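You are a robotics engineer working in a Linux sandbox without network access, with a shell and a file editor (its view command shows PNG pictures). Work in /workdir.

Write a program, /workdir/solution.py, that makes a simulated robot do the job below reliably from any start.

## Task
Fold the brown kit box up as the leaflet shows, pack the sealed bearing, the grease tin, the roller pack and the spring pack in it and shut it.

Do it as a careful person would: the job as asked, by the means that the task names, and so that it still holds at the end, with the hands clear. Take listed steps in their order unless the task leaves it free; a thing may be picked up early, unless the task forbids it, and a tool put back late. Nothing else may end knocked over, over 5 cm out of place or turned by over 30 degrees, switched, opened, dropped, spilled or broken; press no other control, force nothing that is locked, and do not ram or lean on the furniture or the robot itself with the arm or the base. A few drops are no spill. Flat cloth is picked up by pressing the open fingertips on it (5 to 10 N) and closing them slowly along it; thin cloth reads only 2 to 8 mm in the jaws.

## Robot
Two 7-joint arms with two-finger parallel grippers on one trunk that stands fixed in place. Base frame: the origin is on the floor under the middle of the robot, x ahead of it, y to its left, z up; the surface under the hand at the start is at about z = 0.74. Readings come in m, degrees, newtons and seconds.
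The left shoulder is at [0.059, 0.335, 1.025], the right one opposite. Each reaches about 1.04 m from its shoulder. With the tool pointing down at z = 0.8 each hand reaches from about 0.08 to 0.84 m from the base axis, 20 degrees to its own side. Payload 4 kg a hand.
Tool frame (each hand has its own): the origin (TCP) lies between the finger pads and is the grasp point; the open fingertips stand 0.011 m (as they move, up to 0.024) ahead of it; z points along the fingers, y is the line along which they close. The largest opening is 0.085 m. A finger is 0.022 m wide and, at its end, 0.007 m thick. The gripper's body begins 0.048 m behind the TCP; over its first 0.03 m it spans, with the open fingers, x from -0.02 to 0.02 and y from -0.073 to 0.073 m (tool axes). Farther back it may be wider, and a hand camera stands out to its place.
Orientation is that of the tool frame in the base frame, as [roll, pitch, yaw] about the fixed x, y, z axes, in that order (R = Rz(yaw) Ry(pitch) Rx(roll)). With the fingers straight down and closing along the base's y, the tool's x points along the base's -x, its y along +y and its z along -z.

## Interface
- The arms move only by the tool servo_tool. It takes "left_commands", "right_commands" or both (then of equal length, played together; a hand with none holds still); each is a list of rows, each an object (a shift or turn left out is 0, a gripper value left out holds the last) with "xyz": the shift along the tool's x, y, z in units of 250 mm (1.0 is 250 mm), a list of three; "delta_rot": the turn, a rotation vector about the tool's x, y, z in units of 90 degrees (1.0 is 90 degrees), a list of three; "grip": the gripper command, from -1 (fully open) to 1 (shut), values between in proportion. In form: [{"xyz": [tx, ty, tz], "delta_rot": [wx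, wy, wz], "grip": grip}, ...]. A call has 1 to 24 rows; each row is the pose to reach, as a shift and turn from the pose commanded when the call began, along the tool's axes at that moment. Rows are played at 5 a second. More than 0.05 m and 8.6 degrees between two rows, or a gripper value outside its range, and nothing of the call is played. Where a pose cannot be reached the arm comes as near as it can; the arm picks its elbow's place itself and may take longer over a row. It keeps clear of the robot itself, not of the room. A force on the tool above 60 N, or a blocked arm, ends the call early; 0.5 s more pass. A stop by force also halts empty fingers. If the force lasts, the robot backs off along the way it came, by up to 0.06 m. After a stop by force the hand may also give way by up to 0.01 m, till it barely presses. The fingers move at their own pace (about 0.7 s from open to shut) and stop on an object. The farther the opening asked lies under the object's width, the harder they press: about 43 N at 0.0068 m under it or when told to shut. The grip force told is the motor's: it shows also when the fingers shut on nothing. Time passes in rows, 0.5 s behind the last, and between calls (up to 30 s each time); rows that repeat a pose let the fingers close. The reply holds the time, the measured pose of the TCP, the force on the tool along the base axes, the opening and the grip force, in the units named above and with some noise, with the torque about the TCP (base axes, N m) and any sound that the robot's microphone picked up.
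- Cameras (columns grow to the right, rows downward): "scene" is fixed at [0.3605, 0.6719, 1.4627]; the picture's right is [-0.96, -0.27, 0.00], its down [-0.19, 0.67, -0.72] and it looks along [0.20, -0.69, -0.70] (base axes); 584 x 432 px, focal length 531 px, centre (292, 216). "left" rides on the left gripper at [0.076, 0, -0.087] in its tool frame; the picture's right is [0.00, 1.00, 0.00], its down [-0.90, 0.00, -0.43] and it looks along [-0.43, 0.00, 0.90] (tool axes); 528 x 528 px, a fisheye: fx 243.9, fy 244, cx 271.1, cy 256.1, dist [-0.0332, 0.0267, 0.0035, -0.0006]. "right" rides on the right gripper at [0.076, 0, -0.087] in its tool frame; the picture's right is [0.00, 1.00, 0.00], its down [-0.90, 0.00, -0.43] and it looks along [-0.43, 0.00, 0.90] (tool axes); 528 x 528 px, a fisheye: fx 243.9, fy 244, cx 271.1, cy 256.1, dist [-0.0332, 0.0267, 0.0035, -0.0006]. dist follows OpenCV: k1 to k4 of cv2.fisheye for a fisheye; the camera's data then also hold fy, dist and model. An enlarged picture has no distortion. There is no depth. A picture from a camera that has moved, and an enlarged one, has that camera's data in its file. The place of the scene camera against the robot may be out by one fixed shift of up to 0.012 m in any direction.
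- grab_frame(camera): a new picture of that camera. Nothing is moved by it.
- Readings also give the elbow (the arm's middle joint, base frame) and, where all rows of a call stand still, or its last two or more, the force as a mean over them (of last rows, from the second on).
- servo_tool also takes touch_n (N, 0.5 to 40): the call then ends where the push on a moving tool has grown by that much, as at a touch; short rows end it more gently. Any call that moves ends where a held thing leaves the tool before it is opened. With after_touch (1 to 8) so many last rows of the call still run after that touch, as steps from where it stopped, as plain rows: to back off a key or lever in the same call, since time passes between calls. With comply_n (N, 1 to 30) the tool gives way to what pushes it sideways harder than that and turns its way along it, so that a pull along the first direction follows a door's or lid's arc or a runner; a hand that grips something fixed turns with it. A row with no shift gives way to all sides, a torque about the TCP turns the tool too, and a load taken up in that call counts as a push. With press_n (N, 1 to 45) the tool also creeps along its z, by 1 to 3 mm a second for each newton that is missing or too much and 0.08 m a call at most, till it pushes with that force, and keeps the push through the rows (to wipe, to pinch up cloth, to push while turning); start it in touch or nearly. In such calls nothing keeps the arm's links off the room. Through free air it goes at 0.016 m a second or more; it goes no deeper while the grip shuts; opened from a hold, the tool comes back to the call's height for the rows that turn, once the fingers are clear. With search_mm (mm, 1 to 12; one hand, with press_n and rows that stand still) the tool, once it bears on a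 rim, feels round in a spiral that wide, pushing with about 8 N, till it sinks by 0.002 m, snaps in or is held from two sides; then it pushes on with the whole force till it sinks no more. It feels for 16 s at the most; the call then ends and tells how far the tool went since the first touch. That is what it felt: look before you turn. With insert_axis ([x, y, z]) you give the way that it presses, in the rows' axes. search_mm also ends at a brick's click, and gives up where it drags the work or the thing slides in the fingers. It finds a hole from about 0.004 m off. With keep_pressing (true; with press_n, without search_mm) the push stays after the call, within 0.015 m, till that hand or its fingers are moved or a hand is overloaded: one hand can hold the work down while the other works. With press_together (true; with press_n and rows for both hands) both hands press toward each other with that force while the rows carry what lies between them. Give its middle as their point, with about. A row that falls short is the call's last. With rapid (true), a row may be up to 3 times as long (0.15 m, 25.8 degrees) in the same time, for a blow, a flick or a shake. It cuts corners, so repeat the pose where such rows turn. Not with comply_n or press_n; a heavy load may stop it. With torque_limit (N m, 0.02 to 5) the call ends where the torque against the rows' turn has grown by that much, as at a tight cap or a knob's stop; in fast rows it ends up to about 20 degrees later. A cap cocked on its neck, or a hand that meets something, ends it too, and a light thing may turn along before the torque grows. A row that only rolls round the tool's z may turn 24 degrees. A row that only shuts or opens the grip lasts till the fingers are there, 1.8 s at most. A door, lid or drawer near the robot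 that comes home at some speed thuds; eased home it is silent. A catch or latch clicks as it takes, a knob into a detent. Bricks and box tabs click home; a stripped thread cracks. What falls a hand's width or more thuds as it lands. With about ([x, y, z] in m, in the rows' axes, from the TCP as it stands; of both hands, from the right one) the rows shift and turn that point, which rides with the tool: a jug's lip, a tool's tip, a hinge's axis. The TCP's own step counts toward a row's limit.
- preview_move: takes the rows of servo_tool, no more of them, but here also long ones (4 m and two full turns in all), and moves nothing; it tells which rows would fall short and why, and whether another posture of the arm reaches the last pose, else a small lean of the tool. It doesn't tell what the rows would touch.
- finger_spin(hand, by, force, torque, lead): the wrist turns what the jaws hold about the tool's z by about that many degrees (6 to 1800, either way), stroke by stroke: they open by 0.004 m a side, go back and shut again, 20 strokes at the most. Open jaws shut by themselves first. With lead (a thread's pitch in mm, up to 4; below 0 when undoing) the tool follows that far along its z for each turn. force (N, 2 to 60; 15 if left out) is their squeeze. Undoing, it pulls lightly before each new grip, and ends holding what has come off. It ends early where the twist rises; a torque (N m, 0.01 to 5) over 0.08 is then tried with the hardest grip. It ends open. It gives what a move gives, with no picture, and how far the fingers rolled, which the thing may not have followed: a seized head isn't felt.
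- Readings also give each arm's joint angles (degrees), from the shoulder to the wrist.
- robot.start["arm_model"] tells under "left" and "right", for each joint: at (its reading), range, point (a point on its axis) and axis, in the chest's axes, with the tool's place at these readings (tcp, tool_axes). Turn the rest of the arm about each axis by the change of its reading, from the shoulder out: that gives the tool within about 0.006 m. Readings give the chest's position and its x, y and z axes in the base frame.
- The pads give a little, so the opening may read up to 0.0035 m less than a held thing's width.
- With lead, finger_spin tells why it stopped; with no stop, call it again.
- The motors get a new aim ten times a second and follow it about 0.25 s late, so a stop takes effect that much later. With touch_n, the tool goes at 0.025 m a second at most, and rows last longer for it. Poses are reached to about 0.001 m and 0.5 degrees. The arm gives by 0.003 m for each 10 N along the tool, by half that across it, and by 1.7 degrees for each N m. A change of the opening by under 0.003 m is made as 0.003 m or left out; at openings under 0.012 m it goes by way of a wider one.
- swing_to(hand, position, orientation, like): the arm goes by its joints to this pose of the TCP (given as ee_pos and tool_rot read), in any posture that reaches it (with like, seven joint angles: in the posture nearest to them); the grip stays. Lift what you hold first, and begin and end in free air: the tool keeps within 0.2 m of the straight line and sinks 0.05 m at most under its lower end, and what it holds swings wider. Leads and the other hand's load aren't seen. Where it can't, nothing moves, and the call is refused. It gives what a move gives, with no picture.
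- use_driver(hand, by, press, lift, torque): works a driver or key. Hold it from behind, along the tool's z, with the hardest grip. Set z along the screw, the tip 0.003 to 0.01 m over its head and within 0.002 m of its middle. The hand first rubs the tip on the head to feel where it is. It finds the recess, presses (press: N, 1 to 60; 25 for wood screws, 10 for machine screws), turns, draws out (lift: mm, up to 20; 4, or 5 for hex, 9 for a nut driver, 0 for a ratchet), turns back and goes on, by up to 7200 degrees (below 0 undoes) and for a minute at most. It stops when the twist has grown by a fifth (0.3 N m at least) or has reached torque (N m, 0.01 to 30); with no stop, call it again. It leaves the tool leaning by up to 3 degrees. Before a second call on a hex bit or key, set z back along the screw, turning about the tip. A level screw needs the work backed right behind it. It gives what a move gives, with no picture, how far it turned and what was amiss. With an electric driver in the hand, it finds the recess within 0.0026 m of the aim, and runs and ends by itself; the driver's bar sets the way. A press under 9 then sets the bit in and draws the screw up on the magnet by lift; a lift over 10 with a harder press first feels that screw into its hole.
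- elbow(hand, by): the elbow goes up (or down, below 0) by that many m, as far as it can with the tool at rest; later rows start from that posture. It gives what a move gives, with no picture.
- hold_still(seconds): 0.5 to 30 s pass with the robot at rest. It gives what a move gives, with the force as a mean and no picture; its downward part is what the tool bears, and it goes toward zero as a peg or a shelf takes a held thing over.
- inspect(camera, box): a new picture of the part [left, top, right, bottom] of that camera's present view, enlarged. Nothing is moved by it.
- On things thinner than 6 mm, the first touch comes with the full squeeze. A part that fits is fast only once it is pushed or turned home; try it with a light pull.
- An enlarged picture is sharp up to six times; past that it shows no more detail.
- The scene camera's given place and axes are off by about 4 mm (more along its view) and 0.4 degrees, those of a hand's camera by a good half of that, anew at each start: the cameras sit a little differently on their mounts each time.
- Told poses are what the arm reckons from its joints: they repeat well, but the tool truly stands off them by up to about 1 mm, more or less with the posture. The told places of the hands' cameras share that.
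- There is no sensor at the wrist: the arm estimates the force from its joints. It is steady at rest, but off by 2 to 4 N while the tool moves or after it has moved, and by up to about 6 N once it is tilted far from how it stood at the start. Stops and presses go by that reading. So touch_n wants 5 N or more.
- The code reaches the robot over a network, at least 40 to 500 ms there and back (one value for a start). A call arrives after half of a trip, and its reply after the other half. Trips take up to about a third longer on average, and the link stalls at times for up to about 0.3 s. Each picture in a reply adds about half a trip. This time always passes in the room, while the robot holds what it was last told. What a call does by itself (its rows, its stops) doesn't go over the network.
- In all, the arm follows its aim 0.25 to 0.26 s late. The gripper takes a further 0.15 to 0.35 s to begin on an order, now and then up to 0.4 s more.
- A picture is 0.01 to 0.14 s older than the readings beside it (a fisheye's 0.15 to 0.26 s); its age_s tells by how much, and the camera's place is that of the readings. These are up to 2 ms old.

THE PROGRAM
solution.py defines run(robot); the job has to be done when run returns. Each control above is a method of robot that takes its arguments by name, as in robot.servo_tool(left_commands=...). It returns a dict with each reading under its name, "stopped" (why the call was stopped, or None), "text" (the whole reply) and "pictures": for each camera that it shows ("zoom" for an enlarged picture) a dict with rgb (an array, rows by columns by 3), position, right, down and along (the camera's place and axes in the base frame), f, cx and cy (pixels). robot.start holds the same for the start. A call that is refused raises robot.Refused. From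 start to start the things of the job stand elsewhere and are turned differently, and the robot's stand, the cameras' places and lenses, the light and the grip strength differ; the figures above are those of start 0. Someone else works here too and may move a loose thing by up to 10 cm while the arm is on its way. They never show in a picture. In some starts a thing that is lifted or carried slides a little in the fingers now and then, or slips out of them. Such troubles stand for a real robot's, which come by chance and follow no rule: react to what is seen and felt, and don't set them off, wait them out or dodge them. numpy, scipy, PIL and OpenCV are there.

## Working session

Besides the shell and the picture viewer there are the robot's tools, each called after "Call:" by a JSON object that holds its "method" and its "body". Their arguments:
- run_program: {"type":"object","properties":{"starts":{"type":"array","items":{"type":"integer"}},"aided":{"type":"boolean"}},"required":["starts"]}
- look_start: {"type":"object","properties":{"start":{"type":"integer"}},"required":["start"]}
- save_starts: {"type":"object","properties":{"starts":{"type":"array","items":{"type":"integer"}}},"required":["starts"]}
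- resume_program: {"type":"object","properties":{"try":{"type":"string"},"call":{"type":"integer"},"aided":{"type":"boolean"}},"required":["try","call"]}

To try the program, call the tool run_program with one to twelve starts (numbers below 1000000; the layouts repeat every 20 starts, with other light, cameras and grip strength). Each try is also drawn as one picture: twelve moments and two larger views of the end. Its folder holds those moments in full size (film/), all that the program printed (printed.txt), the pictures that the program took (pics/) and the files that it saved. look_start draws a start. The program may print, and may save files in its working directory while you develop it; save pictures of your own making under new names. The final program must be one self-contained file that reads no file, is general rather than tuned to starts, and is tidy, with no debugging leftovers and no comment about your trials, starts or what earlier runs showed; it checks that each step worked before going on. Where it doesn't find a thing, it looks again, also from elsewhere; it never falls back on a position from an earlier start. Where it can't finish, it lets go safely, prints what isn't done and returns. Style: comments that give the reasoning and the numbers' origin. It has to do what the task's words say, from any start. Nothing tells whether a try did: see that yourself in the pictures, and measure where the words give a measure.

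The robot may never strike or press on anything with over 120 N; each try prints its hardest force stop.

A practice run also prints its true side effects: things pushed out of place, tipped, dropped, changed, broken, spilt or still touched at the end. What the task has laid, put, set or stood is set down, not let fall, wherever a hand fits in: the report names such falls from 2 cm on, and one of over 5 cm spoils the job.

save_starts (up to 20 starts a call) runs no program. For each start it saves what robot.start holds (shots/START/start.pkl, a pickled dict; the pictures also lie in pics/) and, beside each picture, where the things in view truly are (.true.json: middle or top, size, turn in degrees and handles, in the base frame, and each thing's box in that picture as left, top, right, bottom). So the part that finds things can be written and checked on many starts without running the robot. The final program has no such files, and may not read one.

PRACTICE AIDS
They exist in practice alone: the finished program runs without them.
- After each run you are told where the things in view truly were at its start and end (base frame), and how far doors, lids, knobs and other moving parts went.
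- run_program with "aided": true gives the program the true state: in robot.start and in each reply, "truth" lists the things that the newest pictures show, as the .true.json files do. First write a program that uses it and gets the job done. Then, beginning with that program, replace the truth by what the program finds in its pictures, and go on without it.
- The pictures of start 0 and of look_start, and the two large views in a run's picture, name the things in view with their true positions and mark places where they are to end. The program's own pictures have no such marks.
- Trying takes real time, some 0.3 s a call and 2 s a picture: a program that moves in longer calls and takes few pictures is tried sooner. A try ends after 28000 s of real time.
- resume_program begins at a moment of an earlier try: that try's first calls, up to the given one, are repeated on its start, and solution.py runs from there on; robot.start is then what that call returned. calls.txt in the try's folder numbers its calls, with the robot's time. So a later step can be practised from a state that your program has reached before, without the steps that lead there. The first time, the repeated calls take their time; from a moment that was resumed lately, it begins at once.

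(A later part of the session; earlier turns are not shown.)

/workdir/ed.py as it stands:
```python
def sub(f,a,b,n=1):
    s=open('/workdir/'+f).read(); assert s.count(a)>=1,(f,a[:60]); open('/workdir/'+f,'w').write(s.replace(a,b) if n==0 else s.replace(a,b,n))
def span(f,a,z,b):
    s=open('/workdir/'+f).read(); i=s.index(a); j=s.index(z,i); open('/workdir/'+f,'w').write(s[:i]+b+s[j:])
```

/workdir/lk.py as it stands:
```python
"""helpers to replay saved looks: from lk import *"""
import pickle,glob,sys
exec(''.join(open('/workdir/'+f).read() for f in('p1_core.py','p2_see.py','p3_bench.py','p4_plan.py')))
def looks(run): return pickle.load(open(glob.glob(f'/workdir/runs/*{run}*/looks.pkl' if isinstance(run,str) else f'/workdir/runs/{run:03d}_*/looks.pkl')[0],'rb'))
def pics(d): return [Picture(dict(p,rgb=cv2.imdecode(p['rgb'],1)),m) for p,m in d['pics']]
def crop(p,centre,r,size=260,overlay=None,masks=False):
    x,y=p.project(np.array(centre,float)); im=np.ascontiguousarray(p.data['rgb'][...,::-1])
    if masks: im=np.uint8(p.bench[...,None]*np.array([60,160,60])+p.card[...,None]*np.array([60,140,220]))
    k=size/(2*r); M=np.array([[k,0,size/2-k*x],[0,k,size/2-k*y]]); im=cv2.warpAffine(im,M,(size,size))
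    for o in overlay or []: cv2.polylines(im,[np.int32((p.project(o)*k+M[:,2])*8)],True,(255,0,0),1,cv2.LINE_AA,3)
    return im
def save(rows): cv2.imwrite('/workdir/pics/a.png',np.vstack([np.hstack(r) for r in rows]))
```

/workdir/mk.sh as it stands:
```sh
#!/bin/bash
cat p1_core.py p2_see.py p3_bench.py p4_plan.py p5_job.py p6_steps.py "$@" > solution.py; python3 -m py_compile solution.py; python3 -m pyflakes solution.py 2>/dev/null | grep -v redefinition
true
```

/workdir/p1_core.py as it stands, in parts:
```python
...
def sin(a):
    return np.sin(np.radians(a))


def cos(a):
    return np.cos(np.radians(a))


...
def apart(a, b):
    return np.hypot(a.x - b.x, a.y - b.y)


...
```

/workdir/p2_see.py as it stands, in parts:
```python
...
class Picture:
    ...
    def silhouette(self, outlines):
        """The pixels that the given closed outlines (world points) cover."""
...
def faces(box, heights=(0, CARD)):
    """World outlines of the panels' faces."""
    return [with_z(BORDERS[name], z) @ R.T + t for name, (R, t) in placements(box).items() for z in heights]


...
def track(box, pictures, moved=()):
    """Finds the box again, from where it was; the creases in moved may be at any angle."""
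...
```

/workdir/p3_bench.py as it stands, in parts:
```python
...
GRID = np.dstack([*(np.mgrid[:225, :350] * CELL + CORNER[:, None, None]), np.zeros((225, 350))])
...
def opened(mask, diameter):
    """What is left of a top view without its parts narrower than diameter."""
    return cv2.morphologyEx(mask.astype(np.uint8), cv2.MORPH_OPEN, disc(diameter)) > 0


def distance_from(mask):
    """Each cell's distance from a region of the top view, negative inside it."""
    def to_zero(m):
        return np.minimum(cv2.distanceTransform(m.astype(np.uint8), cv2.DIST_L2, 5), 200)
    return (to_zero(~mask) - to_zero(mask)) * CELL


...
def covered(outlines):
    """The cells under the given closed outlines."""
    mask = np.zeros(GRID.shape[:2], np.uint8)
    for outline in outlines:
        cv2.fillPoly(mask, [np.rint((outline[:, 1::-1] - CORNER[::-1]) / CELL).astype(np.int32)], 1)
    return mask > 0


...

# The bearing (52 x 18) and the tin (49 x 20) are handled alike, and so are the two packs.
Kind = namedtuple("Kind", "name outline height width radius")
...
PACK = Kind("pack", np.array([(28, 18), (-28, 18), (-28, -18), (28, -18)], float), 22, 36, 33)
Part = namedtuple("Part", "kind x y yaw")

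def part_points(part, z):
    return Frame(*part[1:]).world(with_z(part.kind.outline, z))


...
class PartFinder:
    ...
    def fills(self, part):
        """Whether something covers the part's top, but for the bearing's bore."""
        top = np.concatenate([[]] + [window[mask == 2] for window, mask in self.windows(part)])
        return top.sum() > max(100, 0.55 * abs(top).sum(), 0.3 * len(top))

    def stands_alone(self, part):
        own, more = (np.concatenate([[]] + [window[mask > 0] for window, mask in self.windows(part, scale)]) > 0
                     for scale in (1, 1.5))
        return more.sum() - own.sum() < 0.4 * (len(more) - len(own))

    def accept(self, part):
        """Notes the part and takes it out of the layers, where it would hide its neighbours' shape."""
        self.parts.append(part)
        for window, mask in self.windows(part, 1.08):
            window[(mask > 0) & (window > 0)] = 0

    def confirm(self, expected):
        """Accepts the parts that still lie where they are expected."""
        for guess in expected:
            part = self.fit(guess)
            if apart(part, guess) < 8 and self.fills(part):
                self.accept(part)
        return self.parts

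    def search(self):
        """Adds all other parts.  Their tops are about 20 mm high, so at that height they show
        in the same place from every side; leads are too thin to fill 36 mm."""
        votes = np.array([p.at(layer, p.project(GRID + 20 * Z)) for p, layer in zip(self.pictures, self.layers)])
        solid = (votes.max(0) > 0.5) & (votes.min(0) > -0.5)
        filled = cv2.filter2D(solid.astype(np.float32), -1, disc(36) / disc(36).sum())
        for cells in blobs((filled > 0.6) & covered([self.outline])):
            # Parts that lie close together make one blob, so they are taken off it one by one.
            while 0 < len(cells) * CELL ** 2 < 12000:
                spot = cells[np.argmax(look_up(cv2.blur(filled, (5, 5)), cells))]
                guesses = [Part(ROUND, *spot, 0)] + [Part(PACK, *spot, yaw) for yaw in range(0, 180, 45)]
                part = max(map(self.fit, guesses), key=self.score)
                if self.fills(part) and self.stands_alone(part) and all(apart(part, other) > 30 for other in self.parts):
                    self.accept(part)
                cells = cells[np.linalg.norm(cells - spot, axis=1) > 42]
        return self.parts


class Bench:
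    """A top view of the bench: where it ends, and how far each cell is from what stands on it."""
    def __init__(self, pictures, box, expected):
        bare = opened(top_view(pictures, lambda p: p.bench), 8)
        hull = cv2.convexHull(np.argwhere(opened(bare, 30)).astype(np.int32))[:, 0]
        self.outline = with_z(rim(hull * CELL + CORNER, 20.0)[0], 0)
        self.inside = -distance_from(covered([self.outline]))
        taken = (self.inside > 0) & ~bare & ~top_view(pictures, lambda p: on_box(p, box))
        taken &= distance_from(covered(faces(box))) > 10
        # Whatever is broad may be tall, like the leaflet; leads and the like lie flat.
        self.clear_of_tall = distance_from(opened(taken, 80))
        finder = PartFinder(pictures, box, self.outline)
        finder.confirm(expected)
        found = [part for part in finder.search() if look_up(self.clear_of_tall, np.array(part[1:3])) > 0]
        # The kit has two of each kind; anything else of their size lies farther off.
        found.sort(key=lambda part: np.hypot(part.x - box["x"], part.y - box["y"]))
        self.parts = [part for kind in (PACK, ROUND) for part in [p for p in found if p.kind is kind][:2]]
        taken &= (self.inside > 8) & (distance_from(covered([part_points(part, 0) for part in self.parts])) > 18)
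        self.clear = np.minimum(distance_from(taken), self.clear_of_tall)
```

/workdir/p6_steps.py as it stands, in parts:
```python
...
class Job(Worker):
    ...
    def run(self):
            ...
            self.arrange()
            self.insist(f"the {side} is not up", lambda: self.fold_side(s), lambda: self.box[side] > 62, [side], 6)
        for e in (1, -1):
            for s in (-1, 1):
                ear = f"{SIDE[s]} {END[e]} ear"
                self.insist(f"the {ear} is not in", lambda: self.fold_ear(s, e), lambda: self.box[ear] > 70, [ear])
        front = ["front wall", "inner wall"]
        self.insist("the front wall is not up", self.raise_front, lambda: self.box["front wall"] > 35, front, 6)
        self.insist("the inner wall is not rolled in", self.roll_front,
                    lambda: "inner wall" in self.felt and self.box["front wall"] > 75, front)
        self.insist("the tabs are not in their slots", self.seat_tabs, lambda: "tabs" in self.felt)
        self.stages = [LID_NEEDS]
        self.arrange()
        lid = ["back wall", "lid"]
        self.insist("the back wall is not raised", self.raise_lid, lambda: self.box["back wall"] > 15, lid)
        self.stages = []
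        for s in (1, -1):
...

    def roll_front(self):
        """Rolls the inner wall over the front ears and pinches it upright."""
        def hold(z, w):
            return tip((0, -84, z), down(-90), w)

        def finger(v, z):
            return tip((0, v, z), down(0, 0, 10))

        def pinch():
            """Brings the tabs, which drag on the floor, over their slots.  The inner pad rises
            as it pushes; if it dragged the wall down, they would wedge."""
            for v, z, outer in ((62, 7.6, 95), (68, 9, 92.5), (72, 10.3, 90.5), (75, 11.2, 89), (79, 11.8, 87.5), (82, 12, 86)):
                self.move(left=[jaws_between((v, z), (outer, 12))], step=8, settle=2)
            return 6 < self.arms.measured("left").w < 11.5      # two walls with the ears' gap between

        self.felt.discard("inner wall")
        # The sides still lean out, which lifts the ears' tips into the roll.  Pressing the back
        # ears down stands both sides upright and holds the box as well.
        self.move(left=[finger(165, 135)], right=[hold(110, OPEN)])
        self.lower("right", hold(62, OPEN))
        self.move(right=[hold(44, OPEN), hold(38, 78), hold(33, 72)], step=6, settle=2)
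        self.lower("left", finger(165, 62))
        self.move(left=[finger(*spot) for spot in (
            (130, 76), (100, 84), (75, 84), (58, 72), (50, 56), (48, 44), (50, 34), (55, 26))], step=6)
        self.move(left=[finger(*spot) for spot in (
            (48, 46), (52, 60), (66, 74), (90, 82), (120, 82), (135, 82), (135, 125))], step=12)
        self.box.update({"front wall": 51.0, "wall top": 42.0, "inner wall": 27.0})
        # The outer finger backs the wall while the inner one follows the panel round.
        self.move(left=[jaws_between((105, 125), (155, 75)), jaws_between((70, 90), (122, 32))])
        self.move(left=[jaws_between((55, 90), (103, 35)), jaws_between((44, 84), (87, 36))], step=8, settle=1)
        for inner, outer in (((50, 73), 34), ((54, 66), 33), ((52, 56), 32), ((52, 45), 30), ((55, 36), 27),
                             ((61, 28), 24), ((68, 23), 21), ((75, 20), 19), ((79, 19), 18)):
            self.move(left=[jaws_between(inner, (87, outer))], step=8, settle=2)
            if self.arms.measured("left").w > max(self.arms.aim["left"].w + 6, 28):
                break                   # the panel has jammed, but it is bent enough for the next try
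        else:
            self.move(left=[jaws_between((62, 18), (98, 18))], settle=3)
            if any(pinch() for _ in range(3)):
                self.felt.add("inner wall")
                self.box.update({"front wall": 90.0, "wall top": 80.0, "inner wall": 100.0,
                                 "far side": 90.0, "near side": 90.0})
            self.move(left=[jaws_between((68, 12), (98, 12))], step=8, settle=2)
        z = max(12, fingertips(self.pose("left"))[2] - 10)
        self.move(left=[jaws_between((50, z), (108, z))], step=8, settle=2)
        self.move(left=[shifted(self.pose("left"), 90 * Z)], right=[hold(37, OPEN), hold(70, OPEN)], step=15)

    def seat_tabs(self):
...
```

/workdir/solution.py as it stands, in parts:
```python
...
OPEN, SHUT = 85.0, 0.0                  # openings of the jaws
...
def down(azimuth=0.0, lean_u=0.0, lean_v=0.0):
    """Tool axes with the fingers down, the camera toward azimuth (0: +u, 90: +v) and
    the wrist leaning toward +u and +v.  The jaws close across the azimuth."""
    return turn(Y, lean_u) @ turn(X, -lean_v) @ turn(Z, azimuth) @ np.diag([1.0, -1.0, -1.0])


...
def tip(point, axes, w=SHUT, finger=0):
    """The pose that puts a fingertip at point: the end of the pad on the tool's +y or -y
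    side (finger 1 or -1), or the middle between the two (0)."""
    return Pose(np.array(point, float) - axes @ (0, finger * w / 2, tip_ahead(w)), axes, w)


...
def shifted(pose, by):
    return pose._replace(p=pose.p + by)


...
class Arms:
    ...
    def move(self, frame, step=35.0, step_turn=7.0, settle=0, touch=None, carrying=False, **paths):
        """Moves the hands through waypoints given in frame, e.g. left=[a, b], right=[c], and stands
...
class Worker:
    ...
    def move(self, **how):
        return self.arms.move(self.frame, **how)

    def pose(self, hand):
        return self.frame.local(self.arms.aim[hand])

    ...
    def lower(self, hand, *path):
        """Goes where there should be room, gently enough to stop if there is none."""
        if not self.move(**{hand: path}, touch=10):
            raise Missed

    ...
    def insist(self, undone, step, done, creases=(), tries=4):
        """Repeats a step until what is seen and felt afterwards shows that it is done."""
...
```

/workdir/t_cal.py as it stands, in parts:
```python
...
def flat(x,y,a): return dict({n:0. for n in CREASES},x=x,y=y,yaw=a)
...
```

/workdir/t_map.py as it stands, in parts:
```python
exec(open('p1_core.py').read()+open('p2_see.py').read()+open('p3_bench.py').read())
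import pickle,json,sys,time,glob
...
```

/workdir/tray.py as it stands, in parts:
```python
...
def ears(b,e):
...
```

View /workdir/pics/a.png

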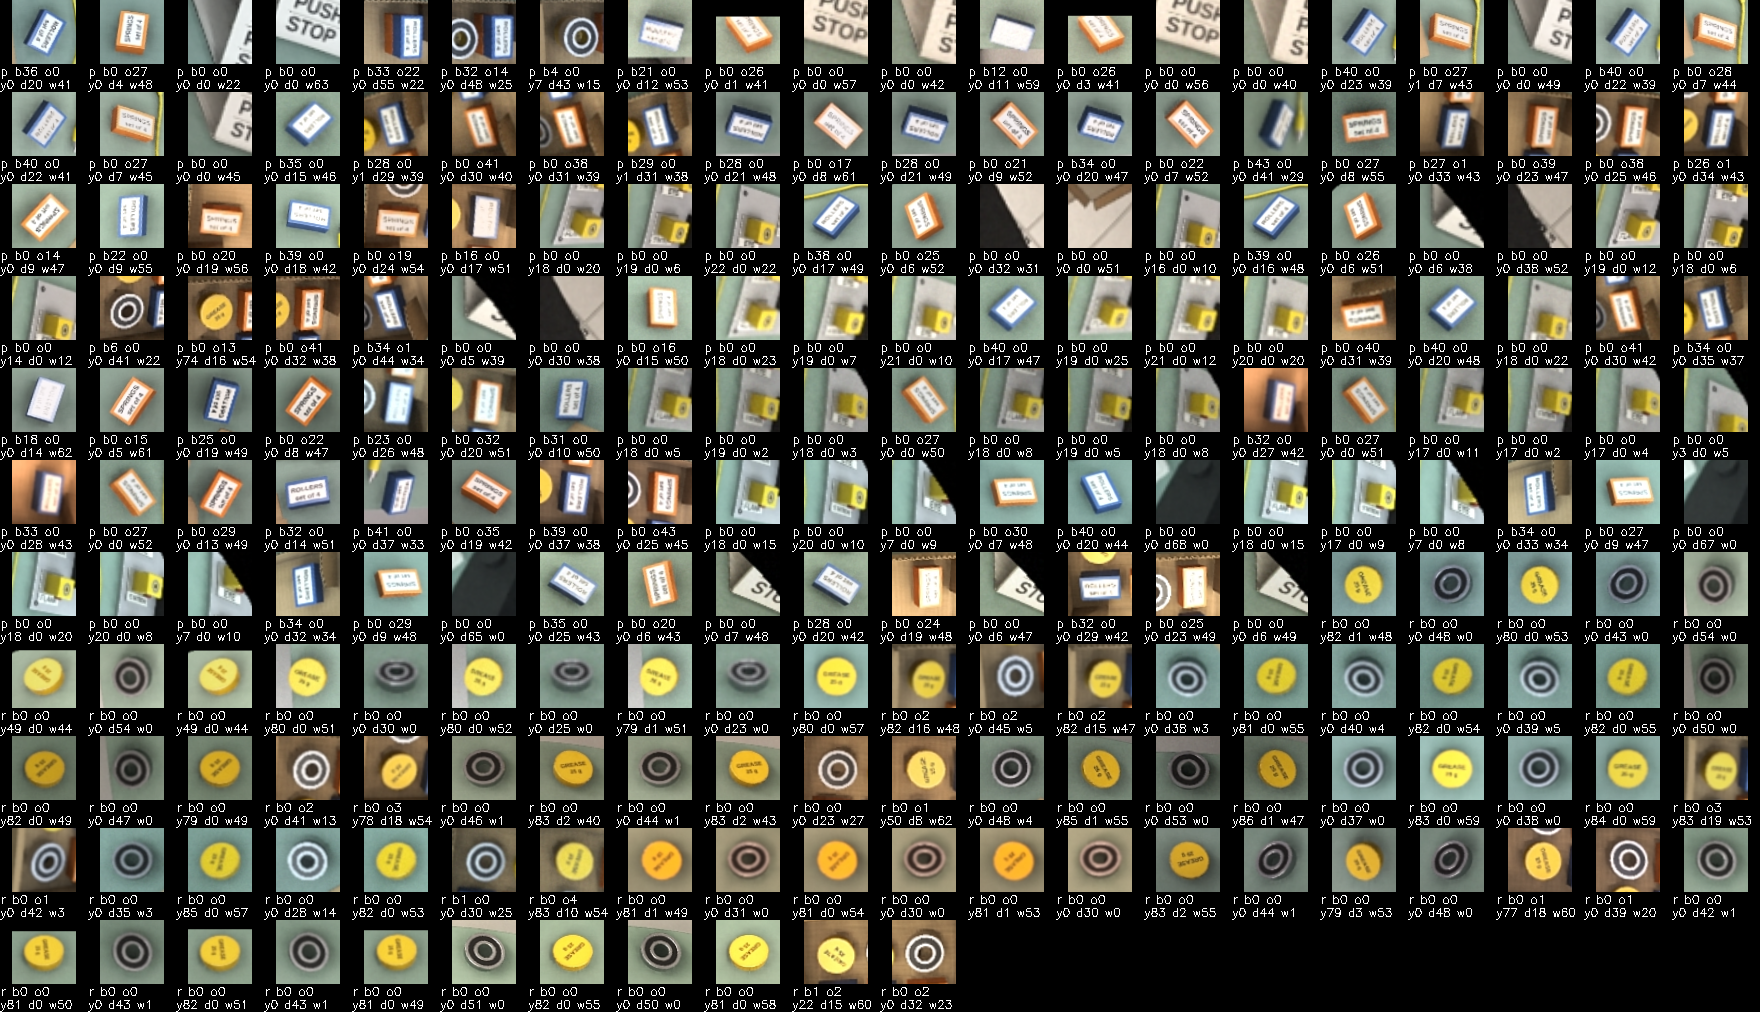

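```bash
cd /workdir; python3 - <<'E'
from ed import *
f='p3_bench.py'
span(f,'# The bearing (52 x 18) and the tin','Part = namedtuple','''def round_colours(picture):
    """The tin is yellow, and a third of the bearing is black."""
    return (picture.blue < -0.6) | (picture.light < 0.55)


def pack_colours(picture):
    """A quarter of a pack, the rim round its label, is blue or orange."""
    return (picture.blue > 0.25) | ((picture.red > 0.45) & (picture.blue < -0.2))


# The bearing (52 x 18) and the tin (49 x 20) are handled alike, and so are the two packs.
Kind = namedtuple("Kind", "name outline height width radius colours")
ROUND = Kind("round part", 25.3 * np.array([(cos(a), sin(a)) for a in range(0, 360, 20)]), 19, 50, 26, round_colours)
PACK = Kind("pack", np.array([(28, 18), (-28, 18), (-28, -18), (28, -18)], float), 22, 36, 33, pack_colours)
''')
E
sed -n '/^def round_colours/,/^def part_points/p' p3_bench.py; cat ed.py
```

```text
def round_colours(picture):
    """The tin is yellow, and a third of the bearing is black."""
    return (picture.blue < -0.6) | (picture.light < 0.55)


def pack_colours(picture):
    """A quarter of a pack, the rim round its label, is blue or orange."""
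    return (picture.blue > 0.25) | ((picture.red > 0.45) & (picture.blue < -0.2))


# The bearing (52 x 18) and the tin (49 x 20) are handled alike, and so are the two packs.
Kind = namedtuple("Kind", "name outline height width radius colours")
ROUND = Kind("round part", 25.3 * np.array([(cos(a), sin(a)) for a in range(0, 360, 20)]), 19, 50, 26, round_colours)
PACK = Kind("pack", np.array([(28, 18), (-28, 18), (-28, -18), (28, -18)], float), 22, 36, 33, pack_colours)
Part = namedtuple("Part", "kind x y yaw")


def part_points(part, z):
def sub(f,a,b,n=1):
    s=open('/workdir/'+f).read(); assert s.count(a)>=1,(f,a[:60]); open('/workdir/'+f,'w').write(s.replace(a,b) if n==0 else s.replace(a,b,n))
def span(f,a,z,b):
    s=open('/workdir/'+f).read(); i=s.index(a); j=s.index(z,i); open('/workdir/'+f,'w').write(s[:i]+b+s[j:])
```

```bash
cd /workdir; python3 - <<'E'
from ed import *
f='p3_bench.py'
sub(f,'''    def accept(self, part):
''','''    def coloured(self, part):
        """Whether the part shows its kind's colours, which a corner of a sign or of the leaflet lacks."""
        outlines = [part_points(part, z) for z in (0, 10, part.kind.height)]
        shown = []
        for picture in self.pictures:
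            where = np.any([picture.silhouette([outline]) for outline in outlines], 0) & picture.open_view
            shown += list(part.kind.colours(picture)[where])
        return sum(shown) > 0.08 * len(shown)

    def accept(self, part):
''')
sub(f,'''            if apart(part, guess) < 8 and self.fills(part):''','''            if apart(part, guess) < 8 and self.fills(part) and self.coloured(part):''')
sub(f,'''                part = max(map(self.fit, guesses), key=self.score)
                if self.fills(part) and self.stands_alone(part) and all(apart(part, other) > 30 for other in self.parts):
                    self.accept(part)
''','''                part = max(filter(self.coloured, map(self.fit, guesses)), key=self.score, default=None)
                if part and self.fills(part) and self.stands_alone(part) and all(apart(part, p) > 30 for p in self.parts):
                    self.accept(part)
''')
E
cat > t_map2.py <<'E'
from lk import *
from multiprocessing import Pool
import time
def one(a):
    r,k=a; d=looks(r)[k]; P=pics(d); b=track(d['box'],P); t=time.time()
    B=Bench(P,b,[]); t=time.time()-t
    im=np.zeros(GRID.shape,np.uint8); im[B.inside>0]=(60,110,60); im[(B.clear<=0)]=(0,160,220); im[B.clear_of_tall<=0]=(0,0,220); im[covered(faces(b))]=(80,130,170)
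    for q in B.parts: im[covered([part_points(q,0)])]=(255,200,0) if q.kind is PACK else (255,255,255)
    im=np.ascontiguousarray(im[::-1,::-1]); cv2.putText(im,f'{r} #{k} n{len(P)} p{len(B.parts)} {t:.0f}s',(2,220),0,.45,(255,255,255)); return im
jobs=[]
for r in sys.argv[1:]:
    ks=[k for k,d in enumerate(looks(r)) if 'survey' in d['where']]
    jobs+=[(r,k) for k in dict.fromkeys([ks[0],ks[-1]])] if ks else []
with Pool(2) as pool: T=pool.map(one,jobs)
while len(T)%4: T.append(T[0]*0)
save([T[i:i+4] for i in range(0,len(T),4)])
E
time python3 t_map2.py 066_start13 066_start18 066_start2 066_start7 072_start23 072_start54 072_start72 072_start89
```

```text
real	0m28.077s
user	0m50.021s
sys	0m0.919s
```

View /workdir/pics/a.png

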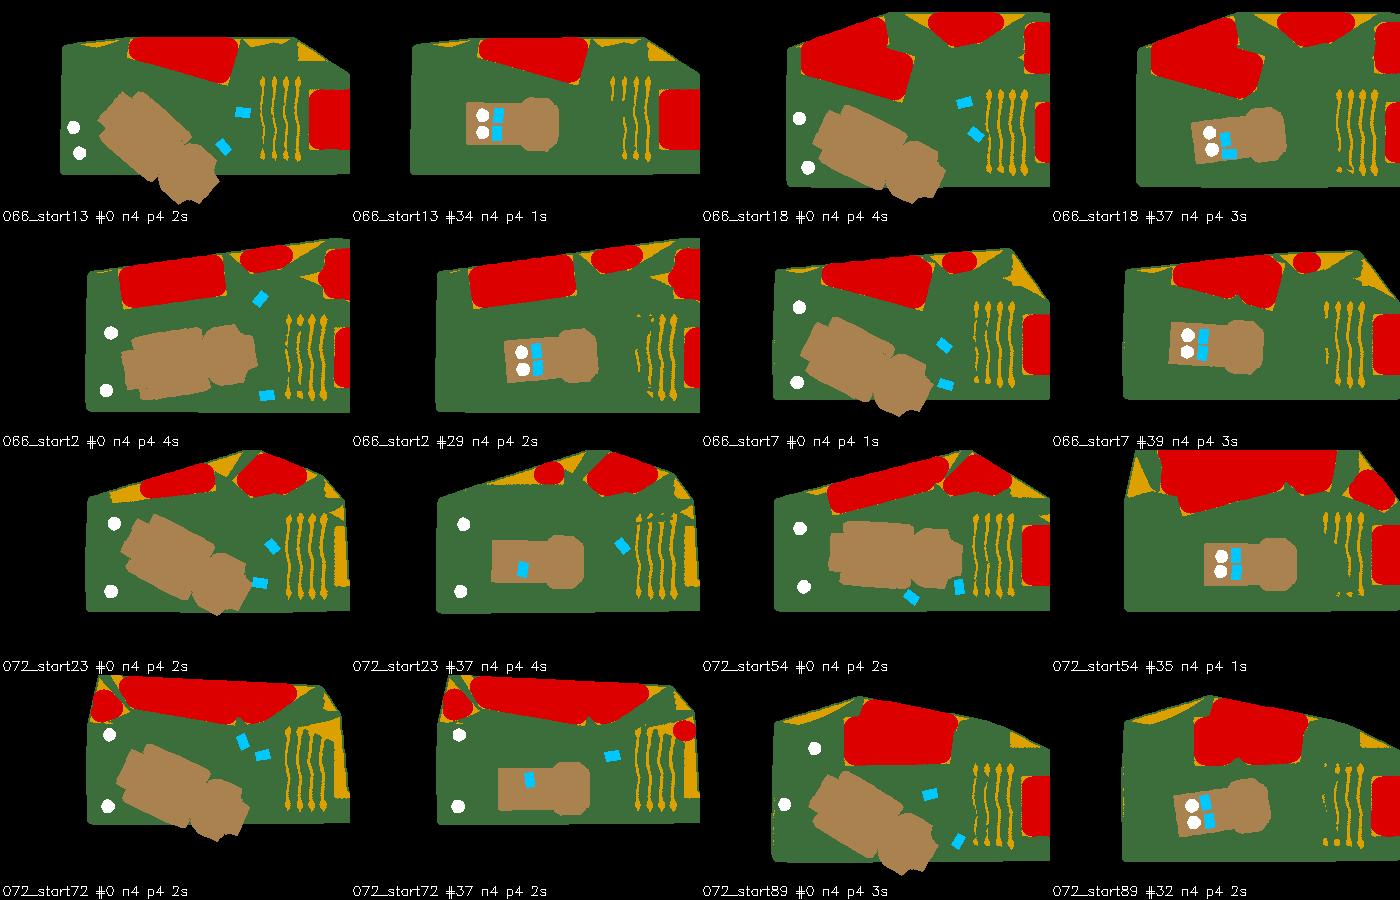

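```bash
cd /workdir; python3 - <<'E'
from ed import *
f='p3_bench.py'
sub(f,'''        # Whatever is broad may be tall, like the leaflet; leads and the like lie flat.
        self.clear_of_tall = distance_from(opened(taken, 80))
''','''        # Whatever is broad, or may go on out of sight, may be tall like the leaflet; leads lie flat.
        self.clear_of_tall = distance_from(opened(taken | (self.inside <= 0), 80) & (self.inside > 16))
''')
E
python3 t_map2.py 066_start13 072_start23 072_start72 072_start89; cat rl.py; for r in 066_ 072_; do python3 rl.py roll_front $r | cut -c1-260; done
```

```text
import sys,re,glob
for run in sys.argv[2:]:
  for d in sorted(glob.glob(f'runs/*{run}*/moves.txt')):
    o=[]
    for l in open(d):
        m=re.match(r'c\d+ '+sys.argv[1]+r':(\d+) l p\[([^\]]*)\] lag\[([^\]]*)\] F\[([^\]]*)\] w([\d.]+)',l)
        if m:
            g=[float(x) for x in m[3].split()]
            o.append(f"{g[1]:.0f},{g[2]:.0f}/{float(m[5]):.0f}" if max(abs(g[1]),abs(g[2]))>1.5 or 0<float(m[5])<66 else '.')
    print(d.split('/')[1][4:],' '.join(o[int(__import__("os").environ.get("A",0)):int(__import__("os").environ.get("B",21))]))
start13 . . -3,4/0 . . 0,1/65 1,1/54 -0,1/47 0,1/41 -0,1/38 0,1/34 -0,2/27 -1,1/20 -3,3/19 -6,5/19 -1,0/37 -0,1/37 -0,0/25 -0,1/22 1,1/18 -0,0/15
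start18 . . -3,3/0 . . 1,0/65 1,0/54 0,0/47 0,1/43 0,0/39 1,1/34 1,2/26 1,2/19 -2,5/19 -5,7/19 -1,0/36 -0,1/36 -1,0/25 -1,0/21 -0,0/18 -0,0/15
start2 . . -4,5/0 . . 1,0/66 1,-0/57 1,0/53 1,-0/47 -4,2/45 -4,4/46 -4,5/48 -7,8/48 -8,9/48 -8,8/48 -4,10/48 -4,16/48 -1,14/48 -2,13/48 -2,11/48 -4,10/48
start7 . . -3,4/0 . . 1,1/65 1,1/54 1,1/47 1,1/42 -0,0/38 -0,1/33 -1,2/27 -0,2/19 -3,4/19 -6,6/19 -1,-0/37 -0,1/37 -1,0/25 -0,0/21 0,0/18 -0,-0/15
start23 . . -4,5/0 . . 1,0/66 2,-0/58 1,-0/52 0,-0/42 -2,5/40 -4,12/38 -9,17/35 -4,5/67 -0,0/58 . . . . . 1,1/66 1,1/54
start54 . . -4,5/0 . . 1,0/65 1,0/57 1,-0/53 -0,0/58 0,-0/58 . . -4,4/0 . . 1,1/65 1,1/55 1,0/47 0,0/43 -0,-0/38 2,-0/34
start72 . . -4,6/0 . . 0,-0/65 1,-0/58 -0,0/53 -0,0/58 -0,-0/58 . . -5,4/0 . . 1,0/65 1,1/54 0,0/48 0,1/42 1,1/37 0,1/33
start89 . . -3,4/0 . . 1,0/65 1,-0/58 1,-1/53 -0,0/58 -0,-0/58 . . -8,12/0 . . 1,0/65 1,-0/54 1,0/48 1,0/43 1,0/37 -0,1/33
```

View /workdir/pics/a.png

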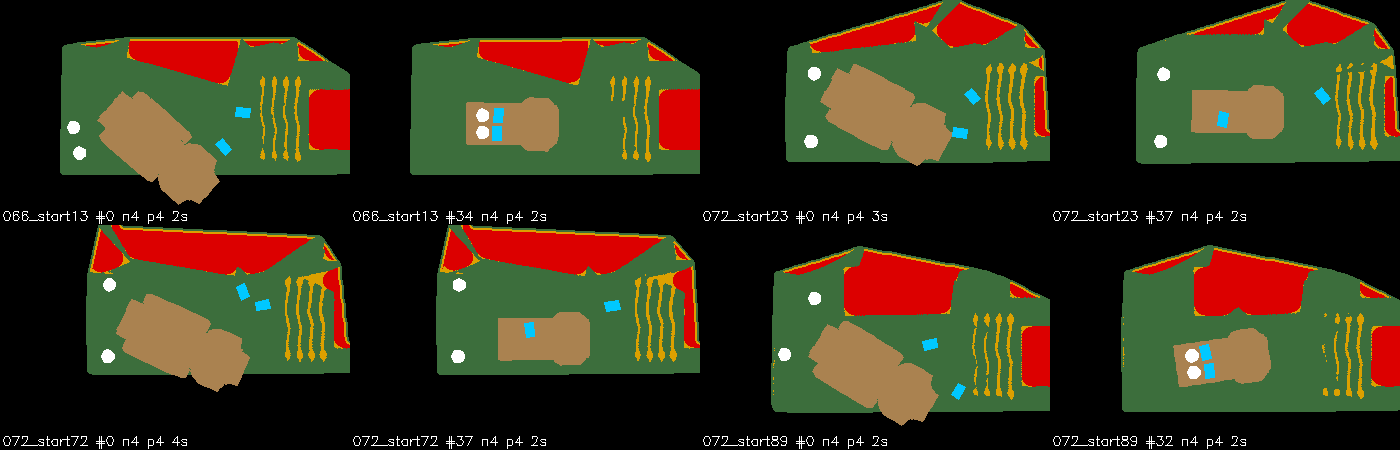

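```bash
cd /workdir; for r in 066_start13 066_start18 066_start7 066_start2 072_start23 072_start54 072_start72 072_start89; do echo -n "$r: "; grep -E " (F|I)=" runs/$r/log.txt | head -5 | sed -E 's/.*err\([^)]*\)//' | sed -E 's/ (Fs|Ns|Ff|Nf|Fb|Nb|B|L|P|Fw|Nw)=[-0-9\/]*//g' | tr '\n' '|' ; echo; done; grep -n "roll_front" runs/072_start54/moves.txt | head -14 | sed -E 's/q\[[^]]*\]//g' | cut -c1-150
```

```text
066_start13:  F=5/-0 T=0/10 I=5/5 | F=49/49 T=16/12 I=-1/5 | F=92/90 T=80/78 I=100/101 | T=90/89 I=90/90 |
066_start18:  F=6/-0 I=3/12 | F=48/49 T=16/6 I=2/12 | F=47/48 T=42/53 I=61/54 | F=84/90 T=80/79 I=100/100 | T=90/92 I=90/88 |
066_start7:  F=4/-0 T=0/9 I=7/4 | F=49/49 T=16/12 I=-1/4 | F=83/90 T=80/79 I=96/100 | T=90/90 I=90/89 |
066_start2:  F=5/-0 T=0/8 I=5/6 | F=50/49 T=16/10 I=-1/7 | F=50/39 T=42/39 I=40/61 | F=92/90 T=80/71 I=100/108 | T=90/89 I=90/90 |
072_start23:  F=5/-0 T=0/10 I=5/4 | F=49/49 T=16/12 I=-1/4 | F=51/50 T=42/50 I=49/42 | F=91/90 T=80/77 I=100/102 | T=90/90 I=90/90 |
072_start54:  F=5/-0 T=0/9 I=6/6 | F=50/49 T=16/10 I=-3/6 | F=49/46 T=42/49 I=19/13 | F=91/90 T=80/78 I=100/101 | T=90/90 I=90/90 |
072_start72:  F=2/-0 T=0/10 I=10/3 | F=51/49 T=16/12 I=-3/3 | F=48/45 T=42/50 I=21/14 | F=91/90 T=80/75 I=100/104 | T=90/89 I=90/90 |
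072_start89:  F=3/-0 I=10/12 | F=49/48 T=16/5 I=-3/13 | F=49/48 T=42/50 I=30/21 | F=91/90 T=80/74 I=100/104 | T=90/89 I=90/90 |
297:c402 roll_front:1364 l p[  0 164 136] lag[-0.3 -0.6  1.3] F[1 0 0] w0.0  r p[  1 -84 110] lag[0.7 0.3 0.4] F[1 0 2] w84.7  
298:c403 roll_front:1365 r p[  1 -84  62] lag[0.9 0.1 0.2] F[1 2 2] w84.7  
299:c404 roll_front:1366 r p[  2 -83  38] lag[2.  0.9 3.7] F[1 1 6] w75.2  
300:c405 roll_front:1367 l p[  0 165  62] lag[ 0.1  0.1 -0.1] F[ 0 -1  1] w0.0  
301:c407 roll_front:1368 l p[ 1 51 31] lag[ 1.1 -3.9  4.7] F[ 1 -2  9] w0.0  
302:c408 roll_front:1370 l p[  1 135 126] lag[ 0.6 -0.   0.7] F[-1  0 -1] w0.0  
303:c409 roll_front:1374 l p[-1 95 61] lag[-0.9 -0.7  0.5] F[-2  0  1] w78.0  
304:c410 roll_front:1375 l p[ 0 66 60] lag[0.4 0.7 0.3] F[0 2 0] w64.8  
305:c411 roll_front:1378 l p[ 0 70 54] lag[-0.1  1.4  0.1] F[ 0  2 -1] w56.7  
306:c412 roll_front:1378 l p[ 0 72 50] lag[-0.   0.7 -0.4] F[0 1 1] w53.2  
307:c413 roll_front:1389 l p[ 0 79 40] lag[ 0.5 -0.   0.1] F[ 1 -1  1] w58.1  
308:c414 roll_front:1390 l p[  0  79 129] lag[ 0.4  0.2 -0.2] F[ 1  0 -1] w58.1  r p[  0 -84  71] lag[0.4 0.4 0.7] F[0 1 0] w85.0  
311:c419 roll_front:1364 l p[  0 165 135] lag[ 0.1 -0.4 -0.1] F[1 0 1] w0.0  r p[  1 -84 110] lag[ 0.9  0.1 -0.4] F[-1  1  0] w85.0  
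312:c420 roll_front:1365 r p[  0 -84  62] lag[ 0.3  0.2 -0.4] F[0 1 2] w85.0  
```

```bash
cd /workdir; for r in 066_start13 066_start18 066_start7 066_start2 072_start23 072_start54 072_start72 072_start89; do echo -n "$r: "; grep -E " (F|I)=" runs/$r/log.txt | sed -n 2,4p | sed -E 's/^#([0-9]+) c[0-9]+ t[0-9]+ look/#\1/; s/err//' | sed -E 's/ (Ff|Nf|Fb|Nb|B|L|P|Fw|Nw|F|T|I)=[-0-9\/]*//g' | tr '\n' '|' ; echo; done; cat mkres.py tr.sh
```

```text
066_start13: #16 (525,146,-5) (-1.1,1.2,-0.2) |#17 (525,149,-5) (-0.4,0.5,0.1) Fs=90/89 Ns=90/89 |#18 (525,150,-5) (-0.2,0.6,0.1) |
066_start18: #21 (412,40,9) (-0.2,-1.1,-0.2) |#22 (411,45,9) (-0.7,-1.6,-0.1) |#23 (411,47,8) (-0.5,-1.1,-0.4) Fs=90/89 Ns=90/89 |
066_start7: #26 (520,125,-3) (-0.2,-0.9,-0.4) |#27 (520,128,-3) (-0.2,-0.5,0.1) Fs=90/89 Ns=90/89 |#28 (520,127,-3) (0.0,-0.5,0.1) |
066_start2: #14 (443,12,9) (0.2,0.8,-0.2) |#15 (447,-14,8) (0.1,0.5,-0.5) |#16 (448,-12,8) (-0.2,-0.0,-0.1) Fs=90/88 Ns=90/88 |
072_start23: #15 (552,44,-1) (0.2,-0.0,0.2) |#16 (554,44,-1) (1.0,-0.2,0.1) |#17 (553,44,-1) (-0.5,0.2,0.3) Fs=90/89 Ns=90/88 |
072_start54: #18 (540,12,-0) (2.7,0.9,-0.1) |#19 (539,-7,0) (2.3,1.1,0.2) |#20 (540,-7,0) (2.0,0.6,0.0) Fs=90/89 Ns=90/89 |
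072_start72: #15 (540,30,-0) (0.9,1.7,-0.2) |#16 (539,11,0) (0.5,1.1,0.2) |#17 (540,12,0) (0.9,0.6,0.2) Fs=90/88 Ns=90/88 |
072_start89: #15 (439,101,7) (1.0,1.6,0.3) |#16 (442,84,7) (1.1,2.2,0.2) |#17 (441,86,8) (0.5,1.5,0.3) Fs=90/88 Ns=90/88 |
"""mkres.py RUN LOOK 'code' : builds a solution.py that resumes after that look (prints the call to resume at)"""
import sys,os,re,glob
from lk import *
run,k,code=sys.argv[1],int(sys.argv[2]),sys.argv[3]
d=looks(run)[k]; P=pics(d); box=track(d['box'],P,d['moved'])
call=[l for l in open(glob.glob(f'runs/*{run}*/log.txt')[0]) if l.startswith(f'#{k} ')][0].split()[1][1:]
open('/tmp/res.py','w').write(f'''
_TRACE=[]
_mv0=Arms.move
def _show(tag,cams=('scene',)):
    j=_J[0]
    for c in cams: j.robot.grab_frame(camera=c)
    t=_true(); F=j.frame
    _log('  T',tag,f"({{t['x']-F.x:.1f}},{{t['y']-F.y:.1f}},{{t['yaw']-F.yaw:.1f}})",' '.join(f"{{_AB[k]}}={{_T[k]['now']:.0f}}" for k in _TRACE if k in _T),*[f"{{h[0]}}{{(F.R.T@j.arms.force(h)).round().astype(int)}}" for h in HANDS])
def _mv2(self,frame,**kw):
    n=max(len(kw[h]) for h in HANDS if h in kw)
    if not _TRACE or kw.get('step',35)>20: return _mv0(self,frame,**kw)
    for i in range(n):
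        r=_mv0(self,frame,**dict(kw,**{{h:[kw[h][min(i,len(kw[h])-1)]] for h in HANDS if h in kw}})); _show(i)
    return r
Arms.move=_mv2
def _resumed(self):
    self.box={ {a:float(b) for a,b in box.items()} }
    self.mounts={ {h:[float(x) for x in p[1]] for h,p in zip(HANDS,d['pics'])} }
    self.mounts={{h:np.array(m) for h,m in self.mounts.items()}}
    self.place=self.frame; lid=["back wall","lid"]; front=["front wall","inner wall"]; _show('start',('left','right','scene'))
'''+''.join('    '+l+'\n' for l in code.split('\n'))+'Job.run=_resumed\n')
os.system('./mk.sh dev.py /tmp/res.py'); print('resume at call',call)
#!/bin/bash
cut -c1-${2:-140} /workdir/runs/$(printf %03d $1)_*/log.txt
```

```bash
cd /workdir; python3 - <<'E'
from ed import *
f='p6_steps.py'
span(f,'''    def roll_front(self):''','''        def pinch():''','''    def bend_front(self):
        """Strokes the inner wall down over the front ears.  The right hand stays on the box."""
        def hold(z, w):
            return tip((0, -84, z), down(-90), w)

        def finger(v, z):
            return tip((0, v, z), down(0, 0, 10))

        # The sides still lean out, which lifts the ears' tips into the roll.  Pressing the back
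        # ears down stands both sides upright and holds the box as well.
        self.move(left=[finger(165, 135)], right=[hold(110, OPEN)])
        self.lower("right", hold(62, OPEN))
        self.move(right=[hold(44, OPEN), hold(38, 78), hold(33, 72)], step=6, settle=2)
        self.lower("left", finger(165, 62))
        self.move(left=[finger(*spot) for spot in (
            (130, 76), (100, 84), (75, 84), (58, 72), (50, 56), (48, 44), (50, 34), (55, 26))], step=6)
        self.move(left=[finger(*spot) for spot in (
            (48, 46), (52, 60), (66, 74), (90, 82), (120, 82), (135, 82), (135, 125))], step=12)
        self.box.update({"front wall": 51.0, "wall top": 42.0, "inner wall": 27.0})

    def roll_front(self):
        """Rolls the inner wall on between the jaws and pinches it upright."""
''')
span(f,'''        # The sides still lean out, which lifts the ears' tips into the roll.  Pressing the back
        # ears down stands both sides upright and holds the box as well.
        self.move(left=[finger(165, 135)], right=[hold(110, OPEN)])
        self.lower("right", hold(62, OPEN))
        self.move(right=[hold(44, OPEN), hold(38, 78), hold(33, 72)], step=6, settle=2)
        self.lower("left", finger(165, 62))
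        self.move(left=[finger(*spot) for spot in (
            (130, 76), (100, 84), (75, 84), (58, 72), (50, 56), (48, 44), (50, 34), (55, 26))], step=6)
        self.move(left=[finger(*spot) for spot in (
            (48, 46), (52, 60), (66, 74), (90, 82), (120, 82), (135, 82), (135, 125))], step=12)
        self.box.update({"front wall": 51.0, "wall top": 42.0, "inner wall": 27.0})
        # The outer''','''        # The outer finger backs''','''        self.bend_front()
''')
sub(f,'''        self.move(left=[shifted(self.pose("left"), 90 * Z)], right=[hold(37, OPEN), hold(70, OPEN)], step=15)''',
'''        self.move(left=[shifted(self.pose("left"), 90 * Z)],
                  right=[tip((0, -84, z), down(-90), OPEN) for z in (37, 70)], step=15)''')
sub(f,'''        self.insist("the inner wall is not rolled in"''','''        # Breaking the fresh crease may push the box along, so that is done apart from the roll.
        self.insist("the inner wall is not bent", self.bend_front,
                    lambda: self.box["wall top"] + self.box["inner wall"] > 40, front)
        self.insist("the inner wall is not rolled in"''')
E
sed -n '/def bend_front/,/def seat_tabs/p' p6_steps.py | sed -n 18,60p; ./mk.sh dev.py; cat ev.sh; python3 -m pyflakes solution.py 2>&1 | head
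```

```text
            (48, 46), (52, 60), (66, 74), (90, 82), (120, 82), (135, 82), (135, 125))], step=12)
        self.box.update({"front wall": 51.0, "wall top": 42.0, "inner wall": 27.0})

    def roll_front(self):
        """Rolls the inner wall on between the jaws and pinches it upright."""
        def pinch():
            """Brings the tabs, which drag on the floor, over their slots.  The inner pad rises
            as it pushes; if it dragged the wall down, they would wedge."""
            for v, z, outer in ((62, 7.6, 95), (68, 9, 92.5), (72, 10.3, 90.5), (75, 11.2, 89), (79, 11.8, 87.5), (82, 12, 86)):
                self.move(left=[jaws_between((v, z), (outer, 12))], step=8, settle=2)
            return 6 < self.arms.measured("left").w < 11.5      # two walls with the ears' gap between

        self.felt.discard("inner wall")
        self.bend_front()
        # The outer finger backs the wall while the inner one follows the panel round.
        self.move(left=[jaws_between((105, 125), (155, 75)), jaws_between((70, 90), (122, 32))])
        self.move(left=[jaws_between((55, 90), (103, 35)), jaws_between((44, 84), (87, 36))], step=8, settle=1)
        for inner, outer in (((50, 73), 34), ((54, 66), 33), ((52, 56), 32), ((52, 45), 30), ((55, 36), 27),
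                             ((61, 28), 24), ((68, 23), 21), ((75, 20), 19), ((79, 19), 18)):
            self.move(left=[jaws_between(inner, (87, outer))], step=8, settle=2)
            if self.arms.measured("left").w > max(self.arms.aim["left"].w + 6, 28):
                break                   # the panel has jammed, but it is bent enough for the next try
        else:
            self.move(left=[jaws_between((62, 18), (98, 18))], settle=3)
            if any(pinch() for _ in range(3)):
                self.felt.add("inner wall")
                self.box.update({"front wall": 90.0, "wall top": 80.0, "inner wall": 100.0,
                                 "far side": 90.0, "near side": 90.0})
            self.move(left=[jaws_between((68, 12), (98, 12))], step=8, settle=2)
        z = max(12, fingertips(self.pose("left"))[2] - 10)
        self.move(left=[jaws_between((50, z), (108, z))], step=8, settle=2)
        self.move(left=[shifted(self.pose("left"), 90 * Z)],
                  right=[tip((0, -84, z), down(-90), OPEN) for z in (37, 70)], step=15)

    def seat_tabs(self):
#!/bin/bash
# only the events of a run: repeats of a step, stops, misses, lost looks
for d in /workdir/runs/*$1*/; do echo "== $(basename $d): $(tail -1 $d/printed.txt | cut -c1-90) t$(grep -o ' t[0-9]* ' $d/log.txt | tail -1 | tr -dc 0-9)"
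grep -h "LOST\|MISSED\|STRAIGHTEN\|stop \|False\|reach\|GAP -\|Error\|heard.*thud\|moved" $d/log.txt | grep -v "   moved [sgr].*tilt 0\|left the tool" | sed -E 's/ c[0-9]+ t[0-9]+//; s/(left|right) hand out of reach, approached as far as the arm can://' | cut -c1-${2:-120} | head -${3:-8}
cut -d' ' -f2 $d/moves.txt | sort | uniq -c | awk '{print $2,$1}' | python3 -c "
import sys,re
first={}
for l in sys.stdin:
    k,n=l.split(); f,ln=k.split(':'); 
    if f in('fold_side','fold_ear','raise_front','roll_front','seat_tabs','raise_lid','fold_wing','fold_flap','bend_lid','tuck_wings','tuck_flap','press_lid','drag') and (f not in first or int(ln)<first[f][0]): first[f]=(int(ln),int(n))
N=dict(fold_side=4,fold_ear=4,raise_front=2,fold_wing=2)
print('   tries:',' '.join(f'{f}={n}' for f,(ln,n) in first.items() if n!=N.get(f,1)))"
done
python3.13: No module named pyflakes
```

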